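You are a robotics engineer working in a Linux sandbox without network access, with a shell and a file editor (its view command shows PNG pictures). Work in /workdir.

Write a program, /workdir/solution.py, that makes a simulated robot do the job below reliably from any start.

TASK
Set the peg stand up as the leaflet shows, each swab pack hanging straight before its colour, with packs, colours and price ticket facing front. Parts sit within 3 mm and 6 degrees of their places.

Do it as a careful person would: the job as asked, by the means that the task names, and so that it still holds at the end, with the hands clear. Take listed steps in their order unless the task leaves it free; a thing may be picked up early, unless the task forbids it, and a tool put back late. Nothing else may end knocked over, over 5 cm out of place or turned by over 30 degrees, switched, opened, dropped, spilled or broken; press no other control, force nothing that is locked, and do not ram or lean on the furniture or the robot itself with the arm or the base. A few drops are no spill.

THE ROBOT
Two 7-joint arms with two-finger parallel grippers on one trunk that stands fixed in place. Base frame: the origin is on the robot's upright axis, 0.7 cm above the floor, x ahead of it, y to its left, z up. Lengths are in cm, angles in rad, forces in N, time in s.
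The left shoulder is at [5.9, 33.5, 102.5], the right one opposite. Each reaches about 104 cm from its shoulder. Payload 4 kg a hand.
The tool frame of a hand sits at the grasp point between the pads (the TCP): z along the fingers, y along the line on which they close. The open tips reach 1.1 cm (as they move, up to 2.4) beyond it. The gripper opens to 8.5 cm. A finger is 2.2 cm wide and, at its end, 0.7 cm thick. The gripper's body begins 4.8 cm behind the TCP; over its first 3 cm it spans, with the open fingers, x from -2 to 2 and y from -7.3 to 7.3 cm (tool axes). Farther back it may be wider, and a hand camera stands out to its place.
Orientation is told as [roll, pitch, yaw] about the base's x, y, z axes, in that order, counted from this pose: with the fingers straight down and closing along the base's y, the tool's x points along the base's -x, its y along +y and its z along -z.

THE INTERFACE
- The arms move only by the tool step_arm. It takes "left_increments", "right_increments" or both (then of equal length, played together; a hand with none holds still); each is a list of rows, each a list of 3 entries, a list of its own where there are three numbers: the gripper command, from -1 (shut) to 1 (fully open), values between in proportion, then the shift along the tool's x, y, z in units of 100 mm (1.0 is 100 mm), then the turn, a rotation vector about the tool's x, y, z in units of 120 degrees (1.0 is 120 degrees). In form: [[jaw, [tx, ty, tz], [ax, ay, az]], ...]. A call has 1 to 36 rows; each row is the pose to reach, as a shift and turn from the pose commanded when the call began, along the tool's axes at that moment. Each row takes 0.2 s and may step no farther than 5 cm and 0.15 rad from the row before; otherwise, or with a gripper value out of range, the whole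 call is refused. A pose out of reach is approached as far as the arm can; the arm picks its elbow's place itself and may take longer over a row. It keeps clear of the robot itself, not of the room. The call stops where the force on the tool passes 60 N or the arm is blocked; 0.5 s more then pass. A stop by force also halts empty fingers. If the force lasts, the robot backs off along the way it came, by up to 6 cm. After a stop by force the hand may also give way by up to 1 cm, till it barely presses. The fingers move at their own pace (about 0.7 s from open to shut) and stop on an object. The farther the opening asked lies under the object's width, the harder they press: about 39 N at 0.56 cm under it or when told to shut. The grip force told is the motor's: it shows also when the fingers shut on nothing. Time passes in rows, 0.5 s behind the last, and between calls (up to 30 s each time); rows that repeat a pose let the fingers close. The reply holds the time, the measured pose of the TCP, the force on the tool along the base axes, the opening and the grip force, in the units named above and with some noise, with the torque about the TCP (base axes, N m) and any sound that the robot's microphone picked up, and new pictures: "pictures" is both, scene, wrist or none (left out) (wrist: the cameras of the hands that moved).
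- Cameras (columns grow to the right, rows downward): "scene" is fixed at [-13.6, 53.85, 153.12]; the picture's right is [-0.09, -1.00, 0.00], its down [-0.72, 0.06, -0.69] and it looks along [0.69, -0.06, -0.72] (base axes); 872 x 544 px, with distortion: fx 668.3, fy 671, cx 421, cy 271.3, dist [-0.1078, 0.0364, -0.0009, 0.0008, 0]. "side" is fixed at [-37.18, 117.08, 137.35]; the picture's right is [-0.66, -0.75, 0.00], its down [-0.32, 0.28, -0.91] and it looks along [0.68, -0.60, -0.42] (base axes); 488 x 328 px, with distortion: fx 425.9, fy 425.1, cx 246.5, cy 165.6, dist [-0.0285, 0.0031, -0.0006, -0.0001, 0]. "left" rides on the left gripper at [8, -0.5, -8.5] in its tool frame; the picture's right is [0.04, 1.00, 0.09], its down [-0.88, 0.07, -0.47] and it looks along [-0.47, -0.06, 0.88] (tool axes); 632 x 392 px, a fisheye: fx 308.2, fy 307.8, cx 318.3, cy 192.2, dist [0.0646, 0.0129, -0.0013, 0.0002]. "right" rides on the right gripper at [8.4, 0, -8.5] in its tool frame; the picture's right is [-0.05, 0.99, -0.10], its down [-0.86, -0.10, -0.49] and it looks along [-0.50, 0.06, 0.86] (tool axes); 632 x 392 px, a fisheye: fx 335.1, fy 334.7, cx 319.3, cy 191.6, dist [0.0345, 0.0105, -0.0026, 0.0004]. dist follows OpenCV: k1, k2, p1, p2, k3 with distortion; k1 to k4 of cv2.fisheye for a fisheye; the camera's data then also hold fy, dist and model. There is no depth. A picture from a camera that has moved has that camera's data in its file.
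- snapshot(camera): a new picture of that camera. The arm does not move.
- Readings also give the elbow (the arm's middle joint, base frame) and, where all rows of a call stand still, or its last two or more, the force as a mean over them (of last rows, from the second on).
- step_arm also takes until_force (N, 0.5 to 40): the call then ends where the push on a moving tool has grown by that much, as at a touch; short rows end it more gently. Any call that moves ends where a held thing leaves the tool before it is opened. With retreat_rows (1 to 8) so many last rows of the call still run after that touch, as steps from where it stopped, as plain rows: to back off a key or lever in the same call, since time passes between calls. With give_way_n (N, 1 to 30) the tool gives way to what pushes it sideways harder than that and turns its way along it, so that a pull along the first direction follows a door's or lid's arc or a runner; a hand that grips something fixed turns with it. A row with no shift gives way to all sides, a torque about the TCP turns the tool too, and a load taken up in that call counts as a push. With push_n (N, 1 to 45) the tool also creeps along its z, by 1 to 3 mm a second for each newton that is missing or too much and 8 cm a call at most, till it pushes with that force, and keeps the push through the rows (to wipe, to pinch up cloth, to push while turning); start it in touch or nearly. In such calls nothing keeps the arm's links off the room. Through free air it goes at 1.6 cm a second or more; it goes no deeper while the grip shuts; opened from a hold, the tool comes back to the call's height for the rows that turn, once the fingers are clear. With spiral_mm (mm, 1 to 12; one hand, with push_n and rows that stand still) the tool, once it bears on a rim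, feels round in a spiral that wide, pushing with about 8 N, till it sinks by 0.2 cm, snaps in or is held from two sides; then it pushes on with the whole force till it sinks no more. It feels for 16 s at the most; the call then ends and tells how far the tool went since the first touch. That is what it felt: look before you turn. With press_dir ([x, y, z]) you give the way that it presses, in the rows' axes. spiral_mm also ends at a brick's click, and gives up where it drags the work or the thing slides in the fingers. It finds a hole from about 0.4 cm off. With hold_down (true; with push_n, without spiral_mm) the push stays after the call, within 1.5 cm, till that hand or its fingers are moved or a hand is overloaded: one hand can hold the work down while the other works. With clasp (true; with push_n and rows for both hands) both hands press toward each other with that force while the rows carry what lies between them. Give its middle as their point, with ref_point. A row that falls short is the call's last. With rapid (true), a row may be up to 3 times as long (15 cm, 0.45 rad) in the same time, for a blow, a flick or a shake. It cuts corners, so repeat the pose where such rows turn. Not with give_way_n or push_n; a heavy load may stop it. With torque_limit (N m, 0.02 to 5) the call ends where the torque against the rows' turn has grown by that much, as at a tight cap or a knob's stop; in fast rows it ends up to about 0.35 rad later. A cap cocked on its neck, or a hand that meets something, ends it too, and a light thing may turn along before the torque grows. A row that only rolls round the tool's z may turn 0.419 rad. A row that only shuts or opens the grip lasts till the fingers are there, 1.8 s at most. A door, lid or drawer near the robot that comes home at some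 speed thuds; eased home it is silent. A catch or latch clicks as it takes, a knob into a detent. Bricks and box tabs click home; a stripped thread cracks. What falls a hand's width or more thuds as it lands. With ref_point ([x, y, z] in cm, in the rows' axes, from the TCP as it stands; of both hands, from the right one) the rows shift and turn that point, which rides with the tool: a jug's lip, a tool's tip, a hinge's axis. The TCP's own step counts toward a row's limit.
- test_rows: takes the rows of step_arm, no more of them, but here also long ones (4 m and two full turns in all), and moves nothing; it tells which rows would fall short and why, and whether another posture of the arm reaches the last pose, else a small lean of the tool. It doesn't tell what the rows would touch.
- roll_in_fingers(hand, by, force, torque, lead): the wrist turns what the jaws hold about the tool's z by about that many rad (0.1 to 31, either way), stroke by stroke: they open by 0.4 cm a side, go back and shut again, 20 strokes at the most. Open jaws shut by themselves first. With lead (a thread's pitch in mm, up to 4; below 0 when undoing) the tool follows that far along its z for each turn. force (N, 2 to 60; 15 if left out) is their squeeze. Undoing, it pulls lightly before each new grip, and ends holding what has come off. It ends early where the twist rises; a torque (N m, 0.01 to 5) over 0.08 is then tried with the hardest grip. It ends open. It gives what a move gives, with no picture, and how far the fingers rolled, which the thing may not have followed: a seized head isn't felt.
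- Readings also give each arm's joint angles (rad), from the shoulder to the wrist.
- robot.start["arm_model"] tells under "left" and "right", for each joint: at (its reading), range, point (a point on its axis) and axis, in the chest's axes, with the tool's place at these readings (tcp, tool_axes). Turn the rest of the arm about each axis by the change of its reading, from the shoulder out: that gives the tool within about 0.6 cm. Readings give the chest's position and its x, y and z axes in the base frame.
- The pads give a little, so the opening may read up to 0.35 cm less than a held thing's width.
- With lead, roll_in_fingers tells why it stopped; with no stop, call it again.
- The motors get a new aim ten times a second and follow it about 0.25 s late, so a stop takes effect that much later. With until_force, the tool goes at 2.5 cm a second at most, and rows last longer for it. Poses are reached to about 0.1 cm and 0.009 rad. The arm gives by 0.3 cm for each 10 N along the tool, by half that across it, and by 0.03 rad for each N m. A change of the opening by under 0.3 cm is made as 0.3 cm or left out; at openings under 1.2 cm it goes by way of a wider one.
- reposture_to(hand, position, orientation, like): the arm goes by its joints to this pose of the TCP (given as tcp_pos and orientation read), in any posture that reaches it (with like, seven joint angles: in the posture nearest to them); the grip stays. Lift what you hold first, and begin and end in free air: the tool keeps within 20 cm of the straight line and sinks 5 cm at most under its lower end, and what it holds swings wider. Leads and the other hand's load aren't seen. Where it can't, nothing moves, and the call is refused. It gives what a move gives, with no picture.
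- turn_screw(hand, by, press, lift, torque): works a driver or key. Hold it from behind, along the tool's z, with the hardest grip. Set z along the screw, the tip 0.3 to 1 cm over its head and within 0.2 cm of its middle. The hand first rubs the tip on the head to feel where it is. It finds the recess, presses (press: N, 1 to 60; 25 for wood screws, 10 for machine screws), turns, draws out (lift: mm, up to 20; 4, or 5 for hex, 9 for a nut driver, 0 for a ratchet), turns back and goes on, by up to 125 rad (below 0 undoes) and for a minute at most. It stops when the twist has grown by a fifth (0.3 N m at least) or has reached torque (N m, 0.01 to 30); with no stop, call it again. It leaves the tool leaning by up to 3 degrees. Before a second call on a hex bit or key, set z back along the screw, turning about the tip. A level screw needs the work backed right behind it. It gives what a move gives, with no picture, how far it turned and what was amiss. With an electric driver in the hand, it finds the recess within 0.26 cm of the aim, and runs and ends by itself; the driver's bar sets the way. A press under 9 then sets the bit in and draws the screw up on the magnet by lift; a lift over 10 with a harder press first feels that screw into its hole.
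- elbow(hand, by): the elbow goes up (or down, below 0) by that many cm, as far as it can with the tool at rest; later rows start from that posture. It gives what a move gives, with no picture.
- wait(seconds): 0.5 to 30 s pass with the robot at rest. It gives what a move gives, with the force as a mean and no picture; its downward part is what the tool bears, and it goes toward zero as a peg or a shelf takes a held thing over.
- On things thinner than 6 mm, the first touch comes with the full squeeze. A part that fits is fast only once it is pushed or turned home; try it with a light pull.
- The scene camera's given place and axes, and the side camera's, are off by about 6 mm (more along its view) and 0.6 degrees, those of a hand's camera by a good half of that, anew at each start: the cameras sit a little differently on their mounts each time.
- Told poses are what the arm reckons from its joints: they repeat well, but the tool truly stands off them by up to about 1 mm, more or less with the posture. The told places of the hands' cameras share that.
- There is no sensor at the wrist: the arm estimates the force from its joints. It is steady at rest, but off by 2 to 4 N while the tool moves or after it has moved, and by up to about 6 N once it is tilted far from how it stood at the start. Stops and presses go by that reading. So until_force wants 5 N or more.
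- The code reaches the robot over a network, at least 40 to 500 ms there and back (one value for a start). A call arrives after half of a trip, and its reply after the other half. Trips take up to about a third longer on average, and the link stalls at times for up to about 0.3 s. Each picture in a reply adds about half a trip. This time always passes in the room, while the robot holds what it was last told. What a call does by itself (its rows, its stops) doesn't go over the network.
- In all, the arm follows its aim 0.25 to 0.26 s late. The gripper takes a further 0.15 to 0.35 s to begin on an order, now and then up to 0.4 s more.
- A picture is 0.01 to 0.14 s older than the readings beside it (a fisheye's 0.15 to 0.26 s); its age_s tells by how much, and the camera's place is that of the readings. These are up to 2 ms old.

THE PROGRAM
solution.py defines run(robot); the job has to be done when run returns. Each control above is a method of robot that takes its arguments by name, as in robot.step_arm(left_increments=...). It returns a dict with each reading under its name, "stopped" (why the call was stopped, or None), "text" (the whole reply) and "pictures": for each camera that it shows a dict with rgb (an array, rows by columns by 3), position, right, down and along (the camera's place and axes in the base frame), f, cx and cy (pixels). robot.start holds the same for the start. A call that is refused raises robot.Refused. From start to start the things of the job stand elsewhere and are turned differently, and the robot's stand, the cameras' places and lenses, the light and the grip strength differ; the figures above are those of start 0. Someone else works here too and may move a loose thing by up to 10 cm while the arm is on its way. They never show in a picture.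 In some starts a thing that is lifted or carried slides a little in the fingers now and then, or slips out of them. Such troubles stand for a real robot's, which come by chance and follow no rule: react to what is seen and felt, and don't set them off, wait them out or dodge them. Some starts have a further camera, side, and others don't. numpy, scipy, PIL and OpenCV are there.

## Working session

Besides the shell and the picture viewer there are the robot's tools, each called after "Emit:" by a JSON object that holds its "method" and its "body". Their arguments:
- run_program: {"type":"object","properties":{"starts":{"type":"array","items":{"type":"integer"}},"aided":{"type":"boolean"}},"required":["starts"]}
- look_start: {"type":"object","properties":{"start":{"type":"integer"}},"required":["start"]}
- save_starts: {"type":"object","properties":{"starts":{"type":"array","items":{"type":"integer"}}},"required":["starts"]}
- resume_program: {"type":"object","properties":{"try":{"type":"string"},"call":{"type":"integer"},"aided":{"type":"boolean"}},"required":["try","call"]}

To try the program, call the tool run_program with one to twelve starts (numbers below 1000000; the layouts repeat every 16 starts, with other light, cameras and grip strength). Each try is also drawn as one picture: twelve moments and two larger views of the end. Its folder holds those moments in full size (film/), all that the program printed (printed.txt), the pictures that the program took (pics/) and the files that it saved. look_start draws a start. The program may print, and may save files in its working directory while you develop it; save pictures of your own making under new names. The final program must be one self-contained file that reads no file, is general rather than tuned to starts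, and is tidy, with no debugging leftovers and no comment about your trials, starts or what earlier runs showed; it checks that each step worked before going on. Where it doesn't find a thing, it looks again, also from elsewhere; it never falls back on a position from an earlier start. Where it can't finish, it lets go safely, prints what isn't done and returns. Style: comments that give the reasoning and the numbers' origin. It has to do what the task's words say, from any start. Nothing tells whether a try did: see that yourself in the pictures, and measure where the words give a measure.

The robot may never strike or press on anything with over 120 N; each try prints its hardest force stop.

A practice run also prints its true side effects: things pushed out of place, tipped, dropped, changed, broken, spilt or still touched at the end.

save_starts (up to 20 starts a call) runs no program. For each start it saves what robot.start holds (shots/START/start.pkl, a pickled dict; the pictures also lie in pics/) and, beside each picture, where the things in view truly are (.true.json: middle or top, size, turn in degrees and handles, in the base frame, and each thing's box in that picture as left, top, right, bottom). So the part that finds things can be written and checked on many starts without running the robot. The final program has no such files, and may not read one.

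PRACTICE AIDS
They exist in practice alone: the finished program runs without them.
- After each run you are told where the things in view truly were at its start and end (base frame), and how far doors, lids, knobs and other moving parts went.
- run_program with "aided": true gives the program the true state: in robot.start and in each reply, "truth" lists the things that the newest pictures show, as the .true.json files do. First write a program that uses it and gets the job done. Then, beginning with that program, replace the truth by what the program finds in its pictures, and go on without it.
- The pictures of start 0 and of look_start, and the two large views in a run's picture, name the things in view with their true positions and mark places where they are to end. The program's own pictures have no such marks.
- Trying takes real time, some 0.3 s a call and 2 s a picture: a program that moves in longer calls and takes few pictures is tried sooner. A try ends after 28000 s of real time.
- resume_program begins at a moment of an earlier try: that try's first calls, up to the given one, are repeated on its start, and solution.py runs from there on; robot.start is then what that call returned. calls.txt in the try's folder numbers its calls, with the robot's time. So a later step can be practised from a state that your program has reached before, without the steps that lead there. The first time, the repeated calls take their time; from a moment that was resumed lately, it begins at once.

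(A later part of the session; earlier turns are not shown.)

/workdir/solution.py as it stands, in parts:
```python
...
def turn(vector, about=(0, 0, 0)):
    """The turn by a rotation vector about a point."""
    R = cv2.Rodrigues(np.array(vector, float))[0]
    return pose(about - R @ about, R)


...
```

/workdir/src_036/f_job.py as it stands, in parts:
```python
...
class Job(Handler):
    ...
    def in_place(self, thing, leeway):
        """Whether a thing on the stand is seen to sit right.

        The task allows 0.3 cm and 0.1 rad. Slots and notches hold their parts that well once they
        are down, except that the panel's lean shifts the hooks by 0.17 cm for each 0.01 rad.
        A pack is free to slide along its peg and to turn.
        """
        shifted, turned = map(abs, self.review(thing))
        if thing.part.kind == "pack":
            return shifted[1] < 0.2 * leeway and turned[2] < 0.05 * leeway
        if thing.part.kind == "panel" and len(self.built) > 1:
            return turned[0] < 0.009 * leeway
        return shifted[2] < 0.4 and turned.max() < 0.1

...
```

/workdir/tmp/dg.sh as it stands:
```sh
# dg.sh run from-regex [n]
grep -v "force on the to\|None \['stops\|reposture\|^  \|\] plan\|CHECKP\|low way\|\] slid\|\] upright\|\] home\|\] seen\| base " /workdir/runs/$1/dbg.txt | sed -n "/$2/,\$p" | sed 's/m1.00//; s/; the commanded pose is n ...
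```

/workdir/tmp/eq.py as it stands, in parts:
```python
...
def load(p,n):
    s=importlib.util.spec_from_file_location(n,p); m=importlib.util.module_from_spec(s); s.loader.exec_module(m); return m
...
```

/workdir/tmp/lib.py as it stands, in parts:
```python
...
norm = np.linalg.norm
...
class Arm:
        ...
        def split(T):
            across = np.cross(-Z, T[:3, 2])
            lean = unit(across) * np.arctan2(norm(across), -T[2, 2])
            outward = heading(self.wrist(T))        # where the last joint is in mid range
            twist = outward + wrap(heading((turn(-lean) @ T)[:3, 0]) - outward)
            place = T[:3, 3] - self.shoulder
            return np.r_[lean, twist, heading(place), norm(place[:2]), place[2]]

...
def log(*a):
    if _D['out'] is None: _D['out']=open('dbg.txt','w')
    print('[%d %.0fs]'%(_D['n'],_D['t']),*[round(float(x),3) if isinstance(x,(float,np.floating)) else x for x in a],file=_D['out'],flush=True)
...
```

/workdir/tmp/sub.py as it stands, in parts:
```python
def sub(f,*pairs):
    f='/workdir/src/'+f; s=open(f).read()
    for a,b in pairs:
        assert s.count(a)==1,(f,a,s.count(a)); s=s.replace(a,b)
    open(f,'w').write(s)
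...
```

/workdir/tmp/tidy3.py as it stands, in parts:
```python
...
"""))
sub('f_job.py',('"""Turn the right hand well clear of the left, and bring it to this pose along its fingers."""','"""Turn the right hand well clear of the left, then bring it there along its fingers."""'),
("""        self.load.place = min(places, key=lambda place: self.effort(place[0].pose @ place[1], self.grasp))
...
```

Emit:
{"method": "run_program", "body": {"starts": [518,512,510,519], "aided": true}}

```text
start 518: the program ran to its end; ended at 704 s after 390 calls; force stops 0; side effects: none; picture: runs/037_start518/film.png
truly, at the start (base frame, cm): back panel middle [48.8, 72.9, 82.0], turned 129.0 degrees; peg hook middle [34.7, 81.5, 73.0], turned -70.0 degrees; blue swab pack middle [62.3, 29.7, 78.3], turned -51.0 degrees; peg hook middle [26.6, 69.2, 74.7], turned -112.0 degrees; green swab pack middle [74.8, 25.7, 78.3], turned -51.0 degrees; peg hook middle [39.4, 43.7, 73.0], turned -67.0 degrees; orange swab pack middle [73.4, 38.8, 78.3], turned -51.0 degrees; price ticket middle [43.3, 68.4, 74.8], turned 129.0 degrees; stand foot middle [56.9, 48.7, 74.2], turned -51.0 degrees; peg stand board middle [56.9, 48.7, 73.7], turned -51.0 degrees
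truly, at the end (base frame, cm): back panel middle [59.5, 50.7, 82.6], turned -51.0 degrees; peg hook middle [53.6, 54.0, 90.1], turned -51.0 degrees; blue swab pack middle [53.1, 53.6, 84.8], turned -50.0 degrees; peg hook middle [57.6, 49.1, 90.1], turned -51.0 degrees; green swab pack middle [57.0, 48.7, 84.8], turned -50.0 degrees; peg hook middle [61.6, 44.3, 90.1], turned -51.0 degrees; orange swab pack middle [61.1, 43.9, 84.8], turned -51.0 degrees; price ticket middle [53.4, 45.8, 76.0], turned -51.0 degrees; stand foot middle [56.9, 48.6, 74.2], turned -51.0 degrees; peg stand board middle [56.9, 48.7, 73.7], turned -51.0 degrees
hook: it is no longer where it was seen
The peg stand is set up.

start 512: the program ran to its end; ended at 561 s after 334 calls; force stops 0; side effects: none; picture: runs/037_start512/film.png
truly, at the start (base frame, cm): back panel middle [43.6, 68.6, 81.6], turned 131.0 degrees; peg hook middle [32.4, 43.4, 74.1], turned -29.0 degrees; blue swab pack middle [59.1, 24.1, 77.7], turned -49.0 degrees; peg hook middle [30.5, 68.1, 74.1], turned 130.0 degrees; green swab pack middle [72.3, 20.5, 77.7], turned -49.0 degrees; peg hook middle [51.3, 26.4, 74.1], turned 63.0 degrees; orange swab pack middle [70.3, 34.0, 77.7], turned -49.0 degrees; price ticket middle [38.0, 63.7, 74.1], turned 131.0 degrees; stand foot middle [52.8, 43.7, 73.5], turned -49.0 degrees; peg stand board middle [52.8, 43.7, 73.0], turned -49.0 degrees
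truly, at the end (base frame, cm): back panel middle [55.4, 45.9, 82.2], turned -49.0 degrees; peg hook middle [53.6, 44.2, 90.0], turned -49.0 degrees; blue swab pack middle [48.7, 48.7, 84.5], turned -49.0 degrees; peg hook middle [57.8, 39.4, 90.0], turned -49.0 degrees; green swab pack middle [53.1, 43.8, 84.5], turned -49.0 degrees; peg hook middle [49.2, 49.1, 90.0], turned -49.0 degrees; orange swab pack middle [57.3, 38.9, 84.5], turned -48.0 degrees; price ticket middle [49.2, 40.5, 75.3], turned -49.0 degrees; stand foot middle [52.8, 43.7, 73.5], turned -49.0 degrees; peg stand board middle [52.8, 43.7, 73.0], turned -49.0 degrees
The peg stand is set up.

start 510: the program ran to its end; ended at 901 s after 439 calls; force stops 0; side effects: none; picture: runs/037_start510/film.png
truly, at the start (base frame, cm): back panel middle [32.7, 71.4, 81.8], turned 139.0 degrees; peg hook middle [9.3, 60.7, 72.8], turned -63.0 degrees; blue swab pack middle [53.3, 32.8, 78.1], turned -42.0 degrees; peg hook middle [29.4, 42.9, 72.8], turned -36.0 degrees; green swab pack middle [66.3, 30.8, 78.1], turned -42.0 degrees; peg hook middle [22.9, 59.7, 74.5], turned 173.0 degrees; orange swab pack middle [62.9, 43.5, 78.1], turned -42.0 degrees; price ticket middle [28.5, 68.3, 74.6], turned 138.0 degrees; stand foot middle [45.0, 50.8, 73.9], turned -42.0 degrees; peg stand board middle [45.0, 50.8, 73.5], turned -42.0 degrees
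truly, at the end (base frame, cm): back panel middle [47.3, 53.3, 82.4], turned -42.0 degrees; peg hook middle [40.9, 55.7, 89.9], turned -42.0 degrees; blue swab pack middle [40.5, 55.2, 84.6], turned -42.0 degrees; peg hook middle [50.4, 47.2, 89.9], turned -42.0 degrees; green swab pack middle [45.2, 51.0, 84.6], turned -42.0 degrees; peg hook middle [45.6, 51.5, 89.9], turned -42.0 degrees; orange swab pack middle [49.9, 46.7, 84.6], turned -41.0 degrees; price ticket middle [42.0, 47.4, 75.8], turned -42.0 degrees; stand foot middle [45.1, 50.8, 73.9], turned -42.0 degrees; peg stand board middle [45.0, 50.8, 73.5], turned -42.0 degrees
panel: the arm stopped in row 4 (left hand): the held thing left the tool; the commanded pose is now the measured one
The peg stand is set up.

start 519: the program ran to its end; ended at 643 s after 343 calls; force stops 0; side effects: none; picture: runs/037_start519/film.png
truly, at the start (base frame, cm): back panel middle [36.6, 71.6, 81.4], turned 136.0 degrees; peg hook middle [16.3, 59.8, 73.4], turned -179.0 degrees; blue swab pack middle [55.5, 30.3, 77.7], turned -44.0 degrees; peg hook middle [32.4, 48.6, 74.1], turned -53.0 degrees; green swab pack middle [68.4, 27.9, 77.7], turned -44.0 degrees; peg hook middle [23.2, 77.8, 72.4], turned -111.0 degrees; orange swab pack middle [65.4, 40.7, 77.7], turned -44.0 degrees; price ticket middle [31.6, 66.4, 74.2], turned 136.0 degrees; stand foot middle [47.7, 48.5, 73.5], turned -44.0 degrees; peg stand board middle [47.7, 48.5, 73.1], turned -44.0 degrees
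truly, at the end (base frame, cm): back panel middle [50.0, 50.9, 82.0], turned -43.0 degrees; peg hook middle [52.9, 44.8, 89.5], turned -43.0 degrees; blue swab pack middle [43.3, 53.0, 84.2], turned -43.0 degrees; peg hook middle [48.3, 49.1, 89.5], turned -43.0 degrees; green swab pack middle [48.0, 48.7, 84.2], turned -43.0 degrees; peg hook middle [43.7, 53.5, 89.5], turned -43.0 degrees; orange swab pack middle [52.5, 44.3, 84.2], turned -43.0 degrees; price ticket middle [44.6, 45.1, 75.4], turned -44.0 degrees; stand foot middle [47.8, 48.5, 73.5], turned -43.0 degrees; peg stand board middle [47.7, 48.5, 73.1], turned -44.0 degrees; peg stand leaflet middle [81.4, 58.4, 84.7], turned -43.0 degrees
The peg stand is set up.
```

```bash
cd /workdir/tmp && python fin.py '037*'; grep -h "REFUSED\|short\|reposture" ../runs/03[57]*/dbg.txt | cut -c1-260 | head -40; python - <<'EOF'
import pickle
L=pickle.load(open('/workdir/runs/037_start518/log.pkl','rb'))
for t in L[-2]['truth']: print(t['name'],t['centre'],t.get('size'),t.get('tilt'))
EOF
```

```text
037_start510  ba(0,0,1;y0 t0) ho(-1,-1,-1;y0 t3) ho(-1,-1,-1;y0 t3) ho(0,-1,-1;y0 t3) bl(0,0,-1;y0 t5) gr(-1,0,-1;y0 t5) or(0,-1,-1;y1 t5) pr(0,0,0;y0 t0) 
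       pa:! pa:T0.1e ho:e ho:e ho:Re pa: bl:tt gr:tt or:ttA or: ti:T-0.1e pa:A pa: bl: gr: or:
037_start512  ba(1,-1,0;y0 t0) ho(1,-1,-2;y0 t3) ho(2,-1,-2;y0 t3) ho(0,-1,-2;y0 t3) bl(1,0,-2;y0 t5) gr(1,1,-2;y0 t5) or(0,0,-2;y1 t5) pr(0,0,-2;y0 t0) 
       pa:T-0.1e ho:e ho:e ho:e pa: bl:tt gr:tt or:tt ti:T-0.0e pa: bl: gr: or:
037_start518  ba(0,0,0;y0 t0) ho(0,-1,-1;y0 t3) ho(1,-1,-1;y0 t3) ho(0,0,-1;y0 t3) bl(0,0,-2;y1 t5) gr(0,-1,-2;y1 t5) or(0,1,-2;y0 t5) pr(0,1,-1;y0 t4) 
       pa:T-0.1e ho:! ho:e ho:RRe ho:e pa: bl:tt gr:tt or:tt ti:T-0.0e pa: bl: gr: or:
037_start519  ba(-1,-1,1;y0 t0) ho(-1,-2,-1;y0 t3) ho(0,-2,-1;y0 t3) ho(-1,-1,-1;y0 t3) bl(0,-1,-1;y0 t5) gr(0,1,-1;y0 t5) or(0,0,-1;y0 t5) pr(0,-1,0;y-1 t0) 
       pa:T0.0e ho:e ho:e ho:e pa: bl:tt gr:tt or:tt ti:T0.0e pa: bl: gr: or:
[107 220s] reposture [ 0.347  0.079  0.852  2.035 -0.066  1.061  1.052] [-0.43   0.069  0.     2.026  0.     1.042  0.938] True
[224 438s] reposture [ 0.829  0.143  0.967  1.85   0.045  0.96  -0.614] [ 0.091  0.117  0.1    1.823  0.216  0.981 -0.812] True
[243 466s] reposture [ 0.368  0.337  0.288  2.005  0.374  0.04  -0.517] [ 0.458  0.354  0.4    2.001 -0.616  0.04   0.447] True
[275 517s] reposture [ 0.297  0.66   1.358  1.689 -0.405  1.386 -1.745] [-0.367  0.375  0.2    1.651  0.125  1.301 -2.348] True
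[284 538s] reposture [-1.904  1.134 -1.227  1.239  0.087  1.541  1.733] [-1.623  0.835 -0.4    1.268 -0.49   1.645  2.218] True
[309 589s] reposture [ 0.506  1.197  0.859  0.695 -0.019  2.051 -2.126] [-0.096  0.213  0.     1.821 -0.     1.107  0.97 ] False
[70 156s] reposture [-0.546  0.098 -0.075  1.552  0.009  1.494 -2.672] [-1.026  0.902  0.1    1.933 -0.02  -1.262  1.228] False
[87 194s] reposture [-1.491  0.97  -0.583  1.951  0.024 -1.246  0.202] [-0.546  0.096 -0.079  1.553  0.01   1.492 -2.676] False
[338 660s] reposture [ 0.496  0.173  0.941  1.82  -0.073  0.937 -0.271] [-0.203  0.142  0.1    1.79   0.131  0.948 -0.493] True
[357 688s] reposture [ 0.223  0.297  0.319  2.051  0.293  0.028 -0.428] [ 0.287  0.316  0.4    2.042 -0.723  0.034  0.573] True
[385 726s] reposture [ 0.532  0.555  0.892  1.536 -0.323  1.028 -0.466] [ 0.048  0.452  0.1    1.518  0.171  0.996 -0.879] True
[439 828s] reposture [-1.253  0.721 -0.894  1.306  0.312  1.489  2.063] [-0.847  0.556 -0.1    1.331 -0.123  1.452  2.432] True
[94 188s] reposture [-1.072  0.398 -0.813  1.461  0.291  1.41   1.285] [-0.521  0.289  0.     1.484  0.     1.369  1.556] True
[133 262s] reposture [-0.407  0.298  0.668  1.799 -0.209  1.121  1.777] [-0.992  0.266 -0.1    1.783  0.029  1.095  1.51 ] True
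[273 499s] reposture [ 0.262  0.394  1.159  1.878 -0.112  1.112 -1.566] [-0.426  0.253  0.2    1.851  0.222  1.129 -1.971] True
[282 518s] reposture [-1.95   1.129 -1.108  1.119  0.031  1.635  1.834] [-1.718  0.9   -0.4    1.15  -0.457  1.716  2.212] True
[284 567s] reposture [ 0.269  0.478  1.051  1.782 -0.169  1.117 -1.517] [-0.299  0.347  0.2    1.752  0.205  1.127 -1.933] True
[293 588s] reposture [-1.791  1.169 -1.155  1.112  0.066  1.566  1.78 ] [-1.539  0.927 -0.4    1.123 -0.484  1.669  2.175] True
[187 416s] reposture [ 0.314  0.014  0.745  1.899  0.084  0.942 -0.325] [-0.4    0.03   0.     1.88   0.115  0.945 -0.37 ] True
[270 560s] reposture [ 0.169  0.499  1.162  1.696 -0.208  1.229 -1.459] [-0.452  0.329  0.2    1.668  0.201  1.223 -1.899] True
[309 650s] reposture [-0.826  0.763 -1.     1.22   0.614  1.468  0.764] [-0.34   0.562  0.     1.252 -0.001  1.326  1.196] True
[348 667s] reposture [ 0.424  1.246  0.962  0.585 -0.051  2.049 -2.002] [-0.206  0.284  0.     1.717  0.     1.14   0.996] False
[190 388s] reposture [ 0.271  0.813  0.981  1.096 -0.365  1.56  -1.693] [-0.104  0.687  0.1    1.073  0.189  1.521 -2.09 ] True
[435 867s] reposture [-0.476  0.115 -0.049  1.763  0.005  1.264 -2.717] [-0.593  0.842 -0.1    2.24  -0.491 -1.546 -1.483] False
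[452 906s] reposture [-0.286  0.881  0.311  2.232 -0.518 -1.405 -0.7  ] [-0.494  0.117 -0.066  1.761  0.009  1.265 -2.717] False
[162 344s] reposture [ 0.883  0.728  1.136  1.766  0.089  1.3   -1.915] [ 0.399  0.524  0.3    1.73   0.458  1.44  -2.401] True
[205 428s] reposture [ 0.318  0.421  0.744  1.695 -0.058  1.258  1.084] [-0.199  0.366  0.     1.673  0.206  1.282  0.782] True
[310 631s] reposture [-0.525  0.105 -0.052  1.634  0.005  1.401 -2.67 ] [-0.819  0.89   0.1    2.433 -0.002 -1.753  1.232] False
[327 676s] reposture [-1.318  0.963 -0.592  2.45   0.058 -1.724 -0.038] [-0.532  0.101 -0.065  1.637  0.009  1.4   -2.676] False
[381 773s] reposture [-0.035  0.316  0.958  1.848 -0.284  1.122 -1.916] [-0.688  0.24   0.1    1.823 -0.027  1.08  -2.211] True
[390 794s] reposture [-2.046  1.089 -1.126  1.269  0.016  1.557  1.854] [-1.773  0.832 -0.4    1.296 -0.462  1.66   2.272] True
[415 852s] reposture [-0.73   0.326 -0.819  1.85   0.405  1.302  0.501] [-0.079  0.23   0.     1.86   0.201  1.238  0.735] True
[115 225s] reposture [-1.147  0.438 -0.819  1.735  0.021  0.956  1.112] [-0.632  0.315 -0.1    1.755 -0.327  1.     1.43 ] True
[282 513s] reposture [-2.103  1.101 -1.192  1.374  0.056  1.461  1.773] [-1.74   0.784 -0.3    1.403 -0.535  1.602  2.325] True
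[289 536s] reposture [-0.019  0.463  1.236  1.772 -0.461  1.246 -1.733] [-0.79   0.274  0.1    1.746 -0.03   1.123 -2.207] True
[298 557s] reposture [-2.072  1.114 -1.152  1.147  0.04   1.637  1.82 ] [-1.818  0.87  -0.4    1.165 -0.462  1.736  2.226] True
[352 663s] reposture [-0.826  0.302 -0.771  1.815  0.382  1.339  0.546] [-0.217  0.213  0.     1.835  0.203  1.277  0.762] True
[61 126s] reposture [-1.199  0.346 -0.932  1.817  0.305  1.122  0.684] [-0.482  0.22   0.     1.828  0.     1.094  1.   ] True
[157 322s] reposture [-0.967  0.38  -1.011  1.751  0.353  1.197  1.288] [-0.306  0.223 -0.1    1.774  0.029  1.139  1.628] True
[293 562s] reposture [-0.129  0.415  1.094  1.73  -0.387  1.241 -1.791] [-0.818  0.279  0.1    1.709 -0.03   1.155 -2.185] True
back panel [59.5, 50.7, 82.6] [18.1, 0.8, 18.1] 0
peg hook [53.6, 54.0, 90.1] [1.9, 6.5, 3.6] 3
blue swab pack [53.1, 53.6, 84.8] [5.3, 1.5, 10.7] 5
peg hook [57.6, 49.1, 90.1] [1.9, 6.5, 3.6] 3
green swab pack [57.0, 48.7, 84.8] [5.3, 1.5, 10.7] 5
peg hook [61.6, 44.3, 90.1] [1.9, 6.5, 3.6] 3
orange swab pack [61.1, 43.9, 84.8] [5.3, 1.5, 10.7] 5
price ticket [53.4, 45.8, 76.0] [11.4, 0.3, 3.8] 4
stand foot [56.9, 48.6, 74.2] [21.0, 11.4, 2.5] 0
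peg stand board [56.9, 48.7, 73.7] [70.6, 26.7, 3.3] 0
```

```bash
cd /workdir/runs && sed -n 262,296p 036_start512/calls.txt | tr '\n' ';'; echo; ls 036_start512/film 036_start508/film 036_start518/film | tr '\n' ' '
```

```text
262 444.0 s step_arm;263 444.1 s snapshot;264 446.5 s step_arm;265 446.6 s snapshot;266 448.4 s step_arm;267 450.4 s step_arm;268 450.5 s snapshot;269 454.3 s step_arm;270 455.5 s step_arm;271 456.7 s step_arm;272 456.7 s snapshot;273 458.7 s step_arm;274 459.9 s step_arm;275 461.2 s step_arm;276 463.4 s step_arm;277 463.5 s snapshot;278 465.9 s step_arm;279 466.0 s snapshot;280 470.0 s step_arm;281 472.9 s reposture_to;282 475.8 s step_arm;283 475.9 s snapshot;284 478.7 s step_arm;285 478.8 s snapshot;286 480.9 s step_arm;287 480.9 s snapshot;288 482.9 s step_arm;289 489.1 s step_arm;290 491.9 s reposture_to;291 495.5 s step_arm;292 495.6 s snapshot;293 497.6 s step_arm;294 499.2 s step_arm;295 501.2 s step_arm;296 501.3 s snapshot;
036_start508/film: 00_0s.png 01_37s.png 02_61s.png 03_91s.png 04_116s.png 05_160s.png 06_218s.png 07_274s.png 08_349s.png 09_437s.png 10_540s.png 11_672s.png  036_start512/film: 00_0s.png 01_33s.png 02_63s.png 03_88s.png 04_115s.png 05_147s.png 06_193s.png 07_242s.png 08_300s.png 09_373s.png 10_489s.png 11_601s.png  036_start518/film: 00_0s.png 01_35s.png 02_59s.png 03_99s.png 04_130s.png 05_165s.png 06_209s.png 07_270s.png 08_334s.png 09_458s.png 10_569s.png 11_696s.png 
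```

```bash
cd /workdir/runs && sed -n 296,330p 036_start512/calls.txt | tr '\n' ';'; echo; echo; sed -n 283,315p 037_start512/calls.txt | tr '\n' ';'; echo; cat 036_start512/pics/$(ls 036_start512/pics | tail -2 | head -1) | head -c 700; echo; cd ../tmp; sh dg.sh 037_start512 '===== ticket' 30; grep reposture ../runs/037_start512/dbg.txt | cut -c1-200
```

```text
296 501.3 s snapshot;297 509.4 s step_arm;298 512.4 s step_arm;299 513.2 s step_arm;300 515.2 s step_arm;301 518.5 s step_arm;302 518.6 s snapshot;303 519.6 s step_arm;304 523.4 s step_arm;305 524.2 s step_arm;306 524.2 s snapshot;307 525.2 s step_arm;308 527.1 s step_arm;309 528.0 s step_arm;310 528.0 s snapshot;311 529.0 s step_arm;312 531.0 s step_arm;313 534.5 s step_arm;314 535.9 s step_arm;315 537.7 s step_arm;316 537.8 s snapshot;317 539.2 s step_arm;318 540.0 s step_arm;319 542.3 s step_arm;320 544.3 s reposture_to;321 547.6 s step_arm;322 547.7 s snapshot;323 549.8 s step_arm;324 549.8 s snapshot;325 551.7 s step_arm;326 557.9 s step_arm;327 559.0 s step_arm;328 559.1 s snapshot;329 561.4 s step_arm;330 569.2 s step_arm;

283 466.2 s step_arm;284 468.3 s step_arm;285 468.4 s snapshot;286 476.4 s step_arm;287 483.8 s step_arm;288 483.8 s snapshot;289 484.8 s step_arm;290 484.9 s snapshot;291 488.8 s step_arm;292 489.6 s step_arm;293 489.7 s snapshot;294 490.8 s step_arm;295 492.7 s step_arm;296 495.0 s step_arm;297 496.4 s step_arm;298 498.3 s step_arm;299 498.4 s snapshot;300 498.5 s snapshot;301 499.8 s step_arm;302 500.5 s step_arm;303 503.1 s step_arm;304 505.1 s reposture_to;305 508.5 s step_arm;306 508.6 s snapshot;307 510.6 s step_arm;308 510.7 s snapshot;309 512.6 s step_arm;310 518.8 s step_arm;311 519.9 s step_arm;312 520.0 s snapshot;313 522.4 s step_arm;314 530.1 s step_arm;315 531.7 s step_arm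;
{"position": [53.53, 45.35, 104.08], "right": [0.999, 0.0457, -0.0052], "down": [0.0426, -0.8733, 0.4853], "along": [0.0175, -0.4851, -0.8743], "f": 337.1, "cx": 325.7, "cy": 199.8, "fy": 336.7, "dist": [0.0329, 0.0241, -0.0012, -0.0006], "model": "fisheye", "age_s": 0.189}
[270 438s] ===== ticket 0
[277 451s] #86 found ticket m0.60 [-24.73 1.99 0.02] [ -0.1 -0.6 -179.9] 0.91 [0.6, 0.6, 0.6] ERR [ 0.1 -0.03 0.02] yaw 131/131.0 tilt 0/0
[277 451s] chosen 0 4.394 None
[281 462s] #87 hover ticket [-24.73 2. 0.02] [ -0.1 -0.5 -179.8] 0.94 [0.769] [ 0.003 0.01 -0.003] ERR [ 0.1 -0.02 0.02] yaw 131/131.0 tilt 0/0
[283 466s] gripped 0.26 0.299 [ 1.7 -0.3 -0.1]
[285 468s] #88 load ticket m0.91 [-24.76 1.99 2.94] [ 0.2 -0.7 -179.7] [-0.07 -0.01 -0.06] [ 0.2 0.2 -0. ] 0 0.26 ERR [ 0.13 0.05 -0.06] yaw 131/132.0 tilt 0/0
[291 489s] tap -0.045 [0.2 0.5 1.5]
[293 490s] #90 load ticket m0.75 [-0.51 -4.8 3.97] [-0.2 6.5 -0.1] [ 0. 0. -0.02] [ 0. -0.4 -0. ] 0 0.26 ERR [-0.15 0.02 -0.15] yaw -49/-49.0 tilt 7/7
[295 493s] entered 0 [-0.68 -0.04 -0.76] 0.7 [-0.1 2.1 0.2]
[299 498s] #92 load ticket m0.93 [-0.11 -4.78 1.12] [-0. -0.4 0. ] [-0. 0.01 -0.02] [ 0.1 -0.3 -0. ] 0 0.26 ERR [-0.14 0.02 -0.08] yaw -49/-49.0 tilt 0/0
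[308 511s] #94 review ticket [-0.01 -4.78 1.29] [-0. 0.6 0.1] 0.856 [0.582] [-0.1 -0.05 -0. ] [-0. 0.6 -0.1] ERR [0. 0.02 0.09] yaw -49/-49.0 tilt 1/0
[308 511s] ===== panel 0
[320 540s] #97 review panel [-0.07 3.45 0.65] [-0.3 0.2 0.5] 0.532 [0.227] [-0.07 -0.05 0.05] [-0.3 0.2 0.2] ERR [-0.05 0.07 0.02] yaw -48/-49.0 tilt 0/0
[320 540s] ===== blue pack 0
[324 548s] #99 review blue pack [-6.45 1.34 6.86] [5. 0.3 0.2] 0.433 [0.331] [-0.02 -0.02 0.05] [-0. 0.3 0.2] ERR [ 0.08 -0.06 -0.04] yaw -49/-49.0 tilt 5/5
[324 548s] ===== green pack 0
[328 553s] #101 review green pack [0.07 1.42 6.79] [ 4.8 -0.1 1.7] 0.342 [0.315] [-0.03 0.04 -0.03] [-0.2 0. 1.7] ERR [ 0. -0.05 -0.1 ] yaw -47/-49.0 tilt 5/5
[328 553s] ===== orange pack 0
[332 559s] #103 review orange pack [6.47 1.41 6.85] [5. 0.2 1.2] 0.451 [0.321] [-0.12 -0.03 0.02] [0. 0.2 1.2] ERR [-0.04 -0.01 -0.05] yaw -48/-48.0 tilt 5/5
[334 561s] END
[221 375s] reposture [ 0.806  0.159  0.953  1.836  0.026  0.969 -0.602] [ 0.09   0.128  0.1    1.812  0.21   0.986 -0.808] True
[303 503s] reposture [ 0.518  1.208  0.894  0.698 -0.04   2.049 -2.115] [ 0.532  0.82   0.4    1.174  0.202  1.809 -2.438] False
```

```bash
cd /workdir/tmp && cat > t60.py <<'EOF'
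# packs: the program's last review (mm, along the peg) against the truth relative to the foot and to the hook
import glob,re,pickle,numpy as np
rows=[]
for d in sorted(glob.glob('/workdir/runs/03[57]_*')):
    st,_,k,*_=pickle.load(open(d+'/cp_end.pkl','rb')); R=st['board'][:3,:3]; L=pickle.load(open(d+'/log.pkl','rb'))
    k=next((t['size'][0]/74 for e in L for t in e['truth'] if 'board' in t['name']),k); T={}; H=[]
    for e in L[-8:]:
        for t in e['truth']:
            if t['name']=='peg hook': H.append(np.array(t['centre']))
            else: T[t['name']]=np.array(t['centre'])
    txt=open(d+'/dbg.txt').read()
    for c in ('blue','green','orange'):
        ls=[l for l in txt.split('\n') if 'review %s pack'%c in l]
        v=[np.array(re.findall(r'\[([^\]]*)\]',l)[4].split(),float)[1] for l in ls]
        p=T[c+' swab pack']; h=min(H,key=lambda h:np.linalg.norm(h-p)); f=(p-T['stand foot'])@R
        o=f+(0,0,1.3*k)-k*np.array([6.6*round(f[0]/6.3),.24,12.57])
        rows.append((v[0],v[-1],*o,((p-h)@R)[1]+.76*k,((h-T['stand foot'])@R)[1]-k,np.linalg.norm(o)))
r=10*np.array(rows)
for n,c in zip(('first review y','last review y','true x','true y','true z','true y on hook','hook y','distance'),r.T): print('%-15s mean %.2f sd %.2f min %.1f max %.1f'%(n,c.mean(),c.std(),c.min(),c.max()))
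print(len(r),'corr',np.corrcoef(r[:,1],r[:,5])[0,1].round(2),np.corrcoef(r[:,1],r[:,3])[0,1].round(2)); print(np.sort(r[:,1]).round(1))
EOF
python t60.py
```

```text
first review y  mean -0.66 sd 0.73 min -3.0 max 1.2
last review y   mean -0.52 sd 0.63 min -1.5 max 1.4
true x          mean 0.11 sd 0.52 min -1.1 max 1.3
true y          mean -0.53 sd 0.82 min -2.1 max 1.9
true z          mean -1.10 sd 0.44 min -1.9 max -0.4
true y on hook  mean 0.42 sd 0.77 min -1.0 max 2.4
hook y          mean -0.94 sd 0.39 min -1.8 max -0.1
distance        mean 1.57 sd 0.42 min 0.5 max 2.4
48 corr 0.87 0.81
[-1.5 -1.4 -1.4 -1.4 -1.2 -1.2 -1.2 -1.2 -1.1 -1.1 -1.  -1.  -0.9 -0.9
 -0.9 -0.9 -0.8 -0.8 -0.8 -0.7 -0.7 -0.7 -0.7 -0.7 -0.6 -0.6 -0.5 -0.5
 -0.5 -0.4 -0.4 -0.3 -0.2 -0.2 -0.2 -0.2 -0.1 -0.1 -0.1 -0.1  0.1  0.1
  0.3  0.3  0.4  0.6  1.1  1.4]
```

```bash
cd /workdir/tmp && python - <<'EOF'
from sub import sub
sub('f_job.py',("""        A pack is free to slide along its peg and to turn.
""","""        A pack is free to slide along its peg and to turn. It gets about half of the allowance,
        since its hook's play in the notch takes up the rest.
"""),("shifted[1] < 0.2 * leeway","shifted[1] < 0.16 * leeway"))
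EOF
cd ..; sh final.sh; cp solution.py tmp/final_038.py; awk 'length>100' solution.py | wc -l; grep -n -i "#dev\|log(\|report(\|checkpoint\|_D\[\|truth\|open(\|trial\|debug\|pickle" solution.py; cd tmp; python eq.py | tail -4; grep -n "print(" ../solution.py
```

```text
  2120  14026 108815 solution.py
0
368:    logs = np.log(rgb + 6)
389:    light = np.log((rgb.mean(-1) + 6) / 160)        # zero for the wood
391:        "brown": lambda: -np.log(rgb[..., 1] + 10),
392:        "slot": lambda: -np.log(rgb[..., 0] + 10),
598:            votes[int(aside > 0)].append(np.log(busy / plain))
unused defs {'__add__'}
unused attrs set()
UNDEF  count
UNDEF  colour
2071:                print(f"{name}: {trouble}")
2116:        print(f"Stopped: {trouble}")
2120:    print("Not done: " + ", ".join(undone) if undone else "The peg stand is set up.")
```

Emit:
{"method": "run_program", "body": {"starts": [520,521,522,523,524,525,526,527,528,529,530,531]}}

```text
start 520: the program ran to its end; ended at 626 s after 331 calls; force stops 0; side effects: none; picture: runs/038_start520/film.png
truly, at the start (base frame, cm): back panel middle [34.4, 68.0, 80.7], turned 142.0 degrees; peg hook middle [21.4, 56.1, 73.7], turned 14.0 degrees; blue swab pack middle [56.3, 29.9, 77.1], turned -41.0 degrees; peg hook middle [37.8, 35.7, 72.8], turned -114.0 degrees; green swab pack middle [68.9, 28.0, 77.1], turned -42.0 degrees; peg hook middle [33.0, 47.5, 73.7], turned 18.0 degrees; orange swab pack middle [65.5, 40.4, 77.1], turned -41.0 degrees; price ticket middle [32.2, 65.4, 73.7], turned 139.0 degrees; stand foot middle [48.1, 47.3, 73.1], turned -41.0 degrees; peg stand board middle [48.1, 47.3, 72.7], turned -41.0 degrees; peg stand leaflet middle [80.8, 54.2, 84.3],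 turned -40.0 degrees
truly, at the end (base frame, cm): back panel middle [50.2, 49.7, 81.3], turned -41.0 degrees; peg hook middle [53.2, 43.9, 88.6], turned -41.0 degrees; blue swab pack middle [43.5, 51.5, 83.5], turned -41.0 degrees; peg hook middle [44.0, 52.0, 88.6], turned -41.0 degrees; green swab pack middle [48.1, 47.4, 83.5], turned -41.0 degrees; peg hook middle [48.6, 47.9, 88.6], turned -41.0 degrees; orange swab pack middle [52.7, 43.3, 83.5], turned -40.0 degrees; price ticket middle [45.1, 44.0, 74.9], turned -41.0 degrees; stand foot middle [48.1, 47.3, 73.1], turned -41.0 degrees; peg stand board middle [48.0, 47.3, 72.7], turned -41.0 degrees; peg stand leaflet middle [80.8, 54.2, 84.3], turned -40.0 degrees
The peg stand is set up.

start 521: the program ran to its end; ended at 718 s after 329 calls; force stops 0; side effects: none; picture: runs/038_start521/film.png
truly, at the start (base frame, cm): back panel middle [34.0, 75.8, 82.8], turned 140.0 degrees; peg hook middle [14.9, 67.8, 75.5], turned -129.0 degrees; blue swab pack middle [55.1, 35.9, 79.0], turned -40.0 degrees; peg hook middle [42.5, 39.3, 75.5], turned -118.0 degrees; green swab pack middle [68.1, 34.2, 79.0], turned -40.0 degrees; peg hook middle [34.6, 47.2, 75.5], turned 37.0 degrees; orange swab pack middle [64.3, 46.8, 79.0], turned -40.0 degrees; price ticket middle [29.3, 70.4, 75.6], turned 140.0 degrees
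truly, at the end (base frame, cm): back panel middle [48.5, 56.0, 83.3], turned -40.0 degrees; peg hook middle [42.2, 58.2, 90.9], turned -40.0 degrees; blue swab pack middle [41.7, 57.7, 85.6], turned -40.0 degrees; peg hook middle [51.8, 50.1, 90.9], turned -40.0 degrees; green swab pack middle [46.6, 53.7, 85.6], turned -40.0 degrees; peg hook middle [47.0, 54.1, 90.9], turned -40.0 degrees; orange swab pack middle [51.3, 49.5, 85.6], turned -40.0 degrees; price ticket middle [43.4, 50.1, 76.8], turned -40.0 degrees; stand foot middle [46.3, 53.5, 74.9], turned -40.0 degrees; peg stand board middle [46.3, 53.5, 74.5], turned -40.0 degrees
The peg stand is set up.

start 522: the program ran to its end; ended at 700 s after 369 calls; force stops 0; side effects: none; picture: runs/038_start522/film.png
truly, at the start (base frame, cm): back panel middle [30.3, 75.2, 82.7], turned 141.0 degrees; peg hook middle [8.5, 70.7, 74.6], turned -50.0 degrees; blue swab pack middle [52.3, 36.2, 79.0], turned -39.0 degrees; peg hook middle [15.4, 59.3, 75.5], turned 16.0 degrees; green swab pack middle [65.2, 34.9, 79.0], turned -39.0 degrees; peg hook middle [43.5, 38.0, 75.5], turned -138.0 degrees; orange swab pack middle [61.1, 47.2, 79.0], turned -38.0 degrees; price ticket middle [25.9, 69.7, 75.6], turned 141.0 degrees; stand foot middle [43.1, 53.4, 74.9], turned -39.0 degrees; peg stand board middle [43.1, 53.4, 74.5], turned -39.0 degrees
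truly, at the end (base frame, cm): back panel middle [45.3, 55.9, 83.2], turned -38.0 degrees; peg hook middle [38.9, 57.9, 90.7], turned -38.0 degrees; blue swab pack middle [38.5, 57.4, 85.5], turned -39.0 degrees; peg hook middle [48.6, 50.2, 90.7], turned -38.0 degrees; green swab pack middle [43.4, 53.5, 85.5], turned -38.0 degrees; peg hook middle [43.8, 54.0, 90.7], turned -38.0 degrees; orange swab pack middle [48.1, 49.6, 85.5], turned -37.0 degrees; price ticket middle [40.3, 49.8, 76.7], turned -39.0 degrees; stand foot middle [43.2, 53.4, 74.9], turned -38.0 degrees; peg stand board middle [43.1, 53.4, 74.5], turned -39.0 degrees; peg stand leaflet middle [75.7, 69.6, 86.1], turned -23.0 degrees
The peg stand is set up.

start 523: the program ran to its end; ended at 726 s after 337 calls; force stops 0; side effects: none; picture: runs/038_start523/film.png
truly, at the start (base frame, cm): back panel middle [32.0, 75.0, 83.2], turned 130.0 degrees; peg hook middle [24.6, 55.2, 75.7], turned 2.0 degrees; blue swab pack middle [52.0, 32.6, 79.4], turned -46.0 degrees; peg hook middle [22.9, 72.4, 75.7], turned -138.0 degrees; green swab pack middle [65.1, 29.4, 79.4], turned -46.0 degrees; peg hook middle [33.3, 46.2, 75.7], turned -91.0 degrees; orange swab pack middle [62.7, 42.8, 79.4], turned -46.0 degrees; price ticket middle [29.4, 70.9, 75.8], turned 134.0 degrees; stand foot middle [44.9, 51.7, 75.1], turned -46.0 degrees; peg stand board middle [44.9, 51.7, 74.7], turned -46.0 degrees
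truly, at the end (base frame, cm): back panel middle [47.4, 54.1, 83.8], turned -46.0 degrees; peg hook middle [50.0, 47.7, 91.6], turned -46.0 degrees; blue swab pack middle [40.5, 56.6, 86.1], turned -47.0 degrees; peg hook middle [41.0, 57.1, 91.6], turned -46.0 degrees; green swab pack middle [45.0, 51.8, 86.1], turned -47.0 degrees; peg hook middle [45.6, 52.3, 91.6], turned -46.0 degrees; orange swab pack middle [49.5, 47.2, 86.1], turned -46.0 degrees; price ticket middle [41.5, 48.5, 77.0], turned -46.0 degrees; stand foot middle [44.9, 51.7, 75.1], turned -46.0 degrees; peg stand board middle [44.9, 51.7, 74.7], turned -46.0 degrees; peg stand leaflet middle [80.4, 57.0, 86.2], turned -58.0 degrees
The peg stand is set up.

start 524: the program ran to its end; ended at 729 s after 361 calls; force stops 0; side effects: none; picture: runs/038_start524/film.png
truly, at the start (base frame, cm): back panel middle [45.0, 67.6, 82.0], turned 130.0 degrees; peg hook middle [25.6, 59.4, 74.8], turned -104.0 degrees; blue swab pack middle [59.0, 24.9, 78.3], turned -50.0 degrees; peg hook middle [34.5, 52.5, 74.8], turned 91.0 degrees; green swab pack middle [71.5, 21.1, 78.3], turned -49.0 degrees; peg hook middle [38.0, 33.6, 73.1], turned -149.0 degrees; orange swab pack middle [69.9, 34.0, 78.3], turned -50.0 degrees; price ticket middle [39.5, 63.0, 74.9], turned 130.0 degrees; stand foot middle [53.4, 43.6, 74.2], turned -50.0 degrees; peg stand board middle [53.4, 43.6, 73.8], turned -50.0 degrees
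truly, at the end (base frame, cm): back panel middle [55.8, 45.8, 82.6], turned -50.0 degrees; peg hook middle [54.0, 44.2, 90.1], turned -50.0 degrees; blue swab pack middle [49.5, 48.5, 84.8], turned -49.0 degrees; peg hook middle [58.1, 39.4, 90.1], turned -50.0 degrees; green swab pack middle [53.5, 43.8, 84.8], turned -49.0 degrees; peg hook middle [50.0, 49.0, 90.1], turned -50.0 degrees; orange swab pack middle [57.6, 39.0, 84.8], turned -50.0 degrees; price ticket middle [49.9, 40.7, 76.0], turned -50.0 degrees; stand foot middle [53.4, 43.6, 74.2], turned -50.0 degrees; peg stand board middle [53.3, 43.6, 73.8], turned -50.0 degrees; peg stand leaflet middle [87.9, 45.3, 85.4], turned -52.0 degrees
ticket: the arm did not get over its goal
The peg stand is set up.

start 525: the program ran to its end; ended at 626 s after 329 calls; force stops 0; side effects: none; picture: runs/038_start525/film.png
truly, at the start (base frame, cm): back panel middle [31.9, 77.4, 82.1], turned 136.0 degrees; peg hook middle [20.5, 67.5, 75.0], turned -147.0 degrees; blue swab pack middle [49.8, 36.7, 78.5], turned -44.0 degrees; peg hook middle [11.8, 74.5, 75.0], turned -169.0 degrees; green swab pack middle [62.4, 34.2, 78.5], turned -44.0 degrees; peg hook middle [45.8, 67.8, 75.0], turned -157.0 degrees; orange swab pack middle [59.6, 46.8, 78.5], turned -44.0 degrees; price ticket middle [27.0, 72.4, 75.1], turned 136.0 degrees; stand foot middle [42.4, 54.7, 74.4], turned -44.0 degrees; peg stand board middle [42.4, 54.7, 74.0], turned -44.0 degrees
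truly, at the end (base frame, cm): back panel middle [44.7, 57.0, 82.7], turned -44.0 degrees; peg hook middle [43.1, 55.3, 90.1], turned -44.0 degrees; blue swab pack middle [38.2, 59.1, 84.9], turned -44.0 degrees; peg hook middle [38.7, 59.5, 90.1], turned -44.0 degrees; green swab pack middle [42.6, 54.8, 84.9], turned -44.0 degrees; peg hook middle [47.5, 51.0, 90.1], turned -44.0 degrees; orange swab pack middle [47.0, 50.5, 84.9], turned -44.0 degrees; price ticket middle [39.4, 51.4, 76.2], turned -44.0 degrees; stand foot middle [42.5, 54.6, 74.4], turned -44.0 degrees; peg stand board middle [42.4, 54.7, 74.0], turned -44.0 degrees
The peg stand is set up.

start 526: the program ran to its end; ended at 791 s after 413 calls; force stops 0; side effects: none; picture: runs/038_start526/film.png
truly, at the start (base frame, cm): back panel middle [32.7, 71.4, 81.8], turned 139.0 degrees; peg hook middle [9.3, 60.7, 72.8], turned -63.0 degrees; blue swab pack middle [53.3, 32.8, 78.1], turned -42.0 degrees; peg hook middle [29.4, 42.9, 72.8], turned -36.0 degrees; green swab pack middle [66.3, 30.8, 78.1], turned -42.0 degrees; peg hook middle [22.9, 59.7, 74.5], turned 173.0 degrees; orange swab pack middle [62.9, 43.5, 78.1], turned -42.0 degrees; price ticket middle [28.5, 68.3, 74.6], turned 138.0 degrees; stand foot middle [45.0, 50.8, 73.9], turned -42.0 degrees; peg stand board middle [45.0, 50.8, 73.5], turned -42.0 degrees; battery cover middle [30.0, 72.9, 54.7], turned -42.0 degrees
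truly, at the end (base frame, cm): back panel middle [47.3, 53.3, 82.4], turned -42.0 degrees; peg hook middle [41.0, 55.7, 89.9], turned -42.0 degrees; blue swab pack middle [40.6, 55.2, 84.6], turned -42.0 degrees; peg hook middle [45.7, 51.5, 89.9], turned -42.0 degrees; green swab pack middle [45.2, 50.9, 84.6], turned -42.0 degrees; peg hook middle [50.4, 47.2, 89.9], turned -42.0 degrees; orange swab pack middle [50.0, 46.8, 84.6], turned -42.0 degrees; price ticket middle [42.0, 47.4, 75.8], turned -42.0 degrees; stand foot middle [45.1, 50.8, 73.9], turned -42.0 degrees; peg stand board middle [45.0, 50.8, 73.5], turned -42.0 degrees
hook: the arm stopped in row 11 (left hand): the held thing left the tool; the commanded pose is now the measured one
The peg stand is set up.

start 527: the program ran to its end; ended at 776 s after 380 calls; force stops 0; side effects: none; picture: runs/038_start527/film.png
truly, at the start (base frame, cm): back panel middle [30.3, 75.7, 82.2], turned 141.0 degrees; peg hook middle [33.6, 44.5, 75.0], turned 46.0 degrees; blue swab pack middle [52.3, 36.4, 78.5], turned -39.0 degrees; peg hook middle [34.7, 48.3, 75.0], turned -130.0 degrees; green swab pack middle [65.3, 35.0, 78.5], turned -39.0 degrees; peg hook middle [18.2, 56.9, 75.0], turned 43.0 degrees; orange swab pack middle [61.2, 47.5, 78.5], turned -39.0 degrees; price ticket middle [25.8, 70.2, 75.1], turned 141.0 degrees; stand foot middle [43.1, 53.8, 74.4], turned -39.0 degrees; peg stand board middle [43.1, 53.8, 74.0], turned -39.0 degrees
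truly, at the end (base frame, cm): back panel middle [45.3, 56.3, 82.8], turned -39.0 degrees; peg hook middle [43.7, 54.4, 90.3], turned -39.0 degrees; blue swab pack middle [38.4, 57.7, 85.0], turned -39.0 degrees; peg hook middle [38.9, 58.3, 90.3], turned -39.0 degrees; green swab pack middle [43.4, 53.9, 85.0], turned -39.0 degrees; peg hook middle [48.6, 50.5, 90.3], turned -39.0 degrees; orange swab pack middle [48.2, 50.0, 85.0], turned -38.0 degrees; price ticket middle [40.3, 50.2, 76.2], turned -39.0 degrees; stand foot middle [43.2, 53.7, 74.4], turned -39.0 degrees; peg stand board middle [43.1, 53.8, 74.0], turned -39.0 degrees; peg stand leaflet middle [76.3, 67.7, 85.6], turned -52.0 degrees
green pack: the arm stopped in row 14 (left hand): the held thing left the tool; the commanded pose is now the measured one
The peg stand is set up.

start 528: the program ran to its end; ended at 939 s after 480 calls; force stops 0; side effects: none; picture: runs/038_start528/film.png
truly, at the start (base frame, cm): back panel middle [43.6, 68.6, 81.6], turned 131.0 degrees; peg hook middle [32.4, 43.4, 74.1], turned -29.0 degrees; blue swab pack middle [59.1, 24.1, 77.7], turned -49.0 degrees; peg hook middle [30.5, 68.1, 74.1], turned 130.0 degrees; green swab pack middle [72.3, 20.5, 77.7], turned -49.0 degrees; peg hook middle [51.3, 26.4, 74.1], turned 63.0 degrees; orange swab pack middle [70.3, 34.0, 77.7], turned -49.0 degrees; price ticket middle [38.0, 63.7, 74.1], turned 131.0 degrees; stand foot middle [52.8, 43.7, 73.5], turned -49.0 degrees; peg stand board middle [52.8, 43.7, 73.0], turned -49.0 degrees
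truly, at the end (base frame, cm): back panel middle [55.4, 46.0, 82.2], turned -49.0 degrees; peg hook middle [57.8, 39.4, 90.0], turned -49.0 degrees; blue swab pack middle [48.6, 48.7, 84.5], turned -49.0 degrees; peg hook middle [49.2, 49.2, 90.0], turned -49.0 degrees; green swab pack middle [53.0, 43.8, 84.5], turned -49.0 degrees; peg hook middle [53.5, 44.3, 90.0], turned -49.0 degrees; orange swab pack middle [57.3, 39.0, 84.5], turned -48.0 degrees; price ticket middle [49.2, 40.5, 75.3], turned -49.0 degrees; stand foot middle [52.8, 43.7, 73.5], turned -49.0 degrees; peg stand board middle [52.8, 43.7, 73.0], turned -49.0 degrees
hook: the arm stopped in row 20 (left hand): the held thing left the tool; the commanded pose is now the measured one
hook: the arm stopped in row 14 (left hand): the held thing left the tool; the commanded pose is now the measured one
ticket: the arm stopped in row 36 (left hand): the held thing left the tool; the commanded pose is now the measured one
The peg stand is set up.

start 529: the program ran to its end; ended at 764 s after 342 calls; force stops 0; side effects: none; picture: runs/038_start529/film.png
truly, at the start (base frame, cm): back panel middle [39.8, 78.0, 82.1], turned 133.0 degrees; peg hook middle [37.6, 53.8, 74.7], turned -165.0 degrees; blue swab pack middle [58.3, 34.7, 78.3], turned -48.0 degrees; peg hook middle [24.1, 74.8, 74.7], turned 154.0 degrees; green swab pack middle [71.2, 31.2, 78.3], turned -48.0 degrees; peg hook middle [31.6, 57.4, 74.7], turned -35.0 degrees; orange swab pack middle [69.2, 44.4, 78.3], turned -48.0 degrees; price ticket middle [37.2, 73.2, 74.8], turned 132.0 degrees; stand foot middle [51.9, 53.8, 74.1], turned -48.0 degrees; peg stand board middle [51.9, 53.8,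 73.7], turned -48.0 degrees
truly, at the end (base frame, cm): back panel middle [54.5, 56.0, 82.7], turned -48.0 degrees; peg hook middle [48.3, 59.1, 90.4], turned -48.0 degrees; blue swab pack middle [47.8, 58.6, 85.0], turned -48.0 degrees; peg hook middle [56.9, 49.6, 90.4], turned -48.0 degrees; green swab pack middle [52.1, 53.8, 85.0], turned -48.0 degrees; peg hook middle [52.6, 54.3, 90.4], turned -48.0 degrees; orange swab pack middle [56.4, 49.1, 85.0], turned -47.0 degrees; price ticket middle [48.4, 50.7, 76.0], turned -48.0 degrees; stand foot middle [51.9, 53.8, 74.1], turned -48.0 degrees; peg stand board middle [51.9, 53.8, 73.7], turned -48.0 degrees; peg stand leaflet middle [86.1, 63.4, 85.3], turned -56.0 degrees
hook: it is no longer where it was seen
The peg stand is set up.

start 530: the program ran to its end; ended at 627 s after 329 calls; force stops 0; side effects: none; picture: runs/038_start530/film.png
truly, at the start (base frame, cm): back panel middle [38.3, 74.0, 81.3], turned 136.0 degrees; peg hook middle [28.3, 52.4, 73.9], turned 47.0 degrees; blue swab pack middle [56.8, 32.0, 77.5], turned -44.0 degrees; peg hook middle [26.8, 62.3, 74.7], turned -44.0 degrees; green swab pack middle [69.8, 29.4, 77.5], turned -44.0 degrees; peg hook middle [31.4, 46.3, 72.2], turned -15.0 degrees; orange swab pack middle [66.9, 42.4, 77.5], turned -44.0 degrees; price ticket middle [33.2, 68.8, 74.0], turned 136.0 degrees; stand foot middle [49.2, 50.5, 73.3], turned -44.0 degrees; peg stand board middle [49.2, 50.5, 72.9], turned -44.0 degrees
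truly, at the end (base frame, cm): back panel middle [51.5, 52.9, 81.9], turned -44.0 degrees; peg hook middle [54.3, 46.8, 89.5], turned -44.0 degrees; blue swab pack middle [44.7, 55.1, 84.1], turned -45.0 degrees; peg hook middle [49.8, 51.2, 89.5], turned -44.0 degrees; green swab pack middle [49.3, 50.6, 84.1], turned -45.0 degrees; peg hook middle [45.2, 55.6, 89.5], turned -44.0 degrees; orange swab pack middle [53.8, 46.3, 84.1], turned -44.0 degrees; price ticket middle [45.9, 47.3, 75.2], turned -44.0 degrees; stand foot middle [49.2, 50.5, 73.3], turned -44.0 degrees; peg stand board middle [49.2, 50.5, 72.9], turned -44.0 degrees; peg stand leaflet middle [80.7, 57.6, 84.5], turned -39.0 degrees
The peg stand is set up.

start 531: the program ran to its end; ended at 692 s after 338 calls; force stops 0; side effects: none; picture: runs/038_start531/film.png
truly, at the start (base frame, cm): back panel middle [46.5, 70.4, 80.8], turned 129.0 degrees; peg hook middle [23.4, 73.1, 72.8], turned -164.0 degrees; blue swab pack middle [59.7, 28.1, 77.1], turned -51.0 degrees; peg hook middle [64.6, 50.0, 73.7], turned 19.0 degrees; green swab pack middle [72.0, 24.3, 77.1], turned -51.0 degrees; peg hook middle [44.7, 35.2, 73.7], turned -23.0 degrees; orange swab pack middle [70.6, 37.0, 77.1], turned -51.0 degrees; price ticket middle [41.0, 66.0, 73.8], turned 129.0 degrees; stand foot middle [54.4, 46.7, 73.1], turned -51.0 degrees; peg stand board middle [54.4, 46.7, 72.7], turned -51.0 degrees
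truly, at the end (base frame, cm): back panel middle [56.9, 48.7, 81.3], turned -50.0 degrees; peg hook middle [51.1, 52.0, 88.7], turned -50.0 degrees; blue swab pack middle [50.6, 51.6, 83.5], turned -51.0 degrees; peg hook middle [55.1, 47.2, 88.7], turned -50.0 degrees; green swab pack middle [54.5, 46.7, 83.5], turned -50.0 degrees; peg hook middle [59.0, 42.5, 88.7], turned -50.0 degrees; orange swab pack middle [58.4, 42.0, 83.5], turned -49.0 degrees; price ticket middle [51.0, 43.8, 74.9], turned -51.0 degrees; stand foot middle [54.4, 46.6, 73.1], turned -50.0 degrees; peg stand board middle [54.4, 46.7, 72.7], turned -51.0 degrees
The peg stand is set up.
```

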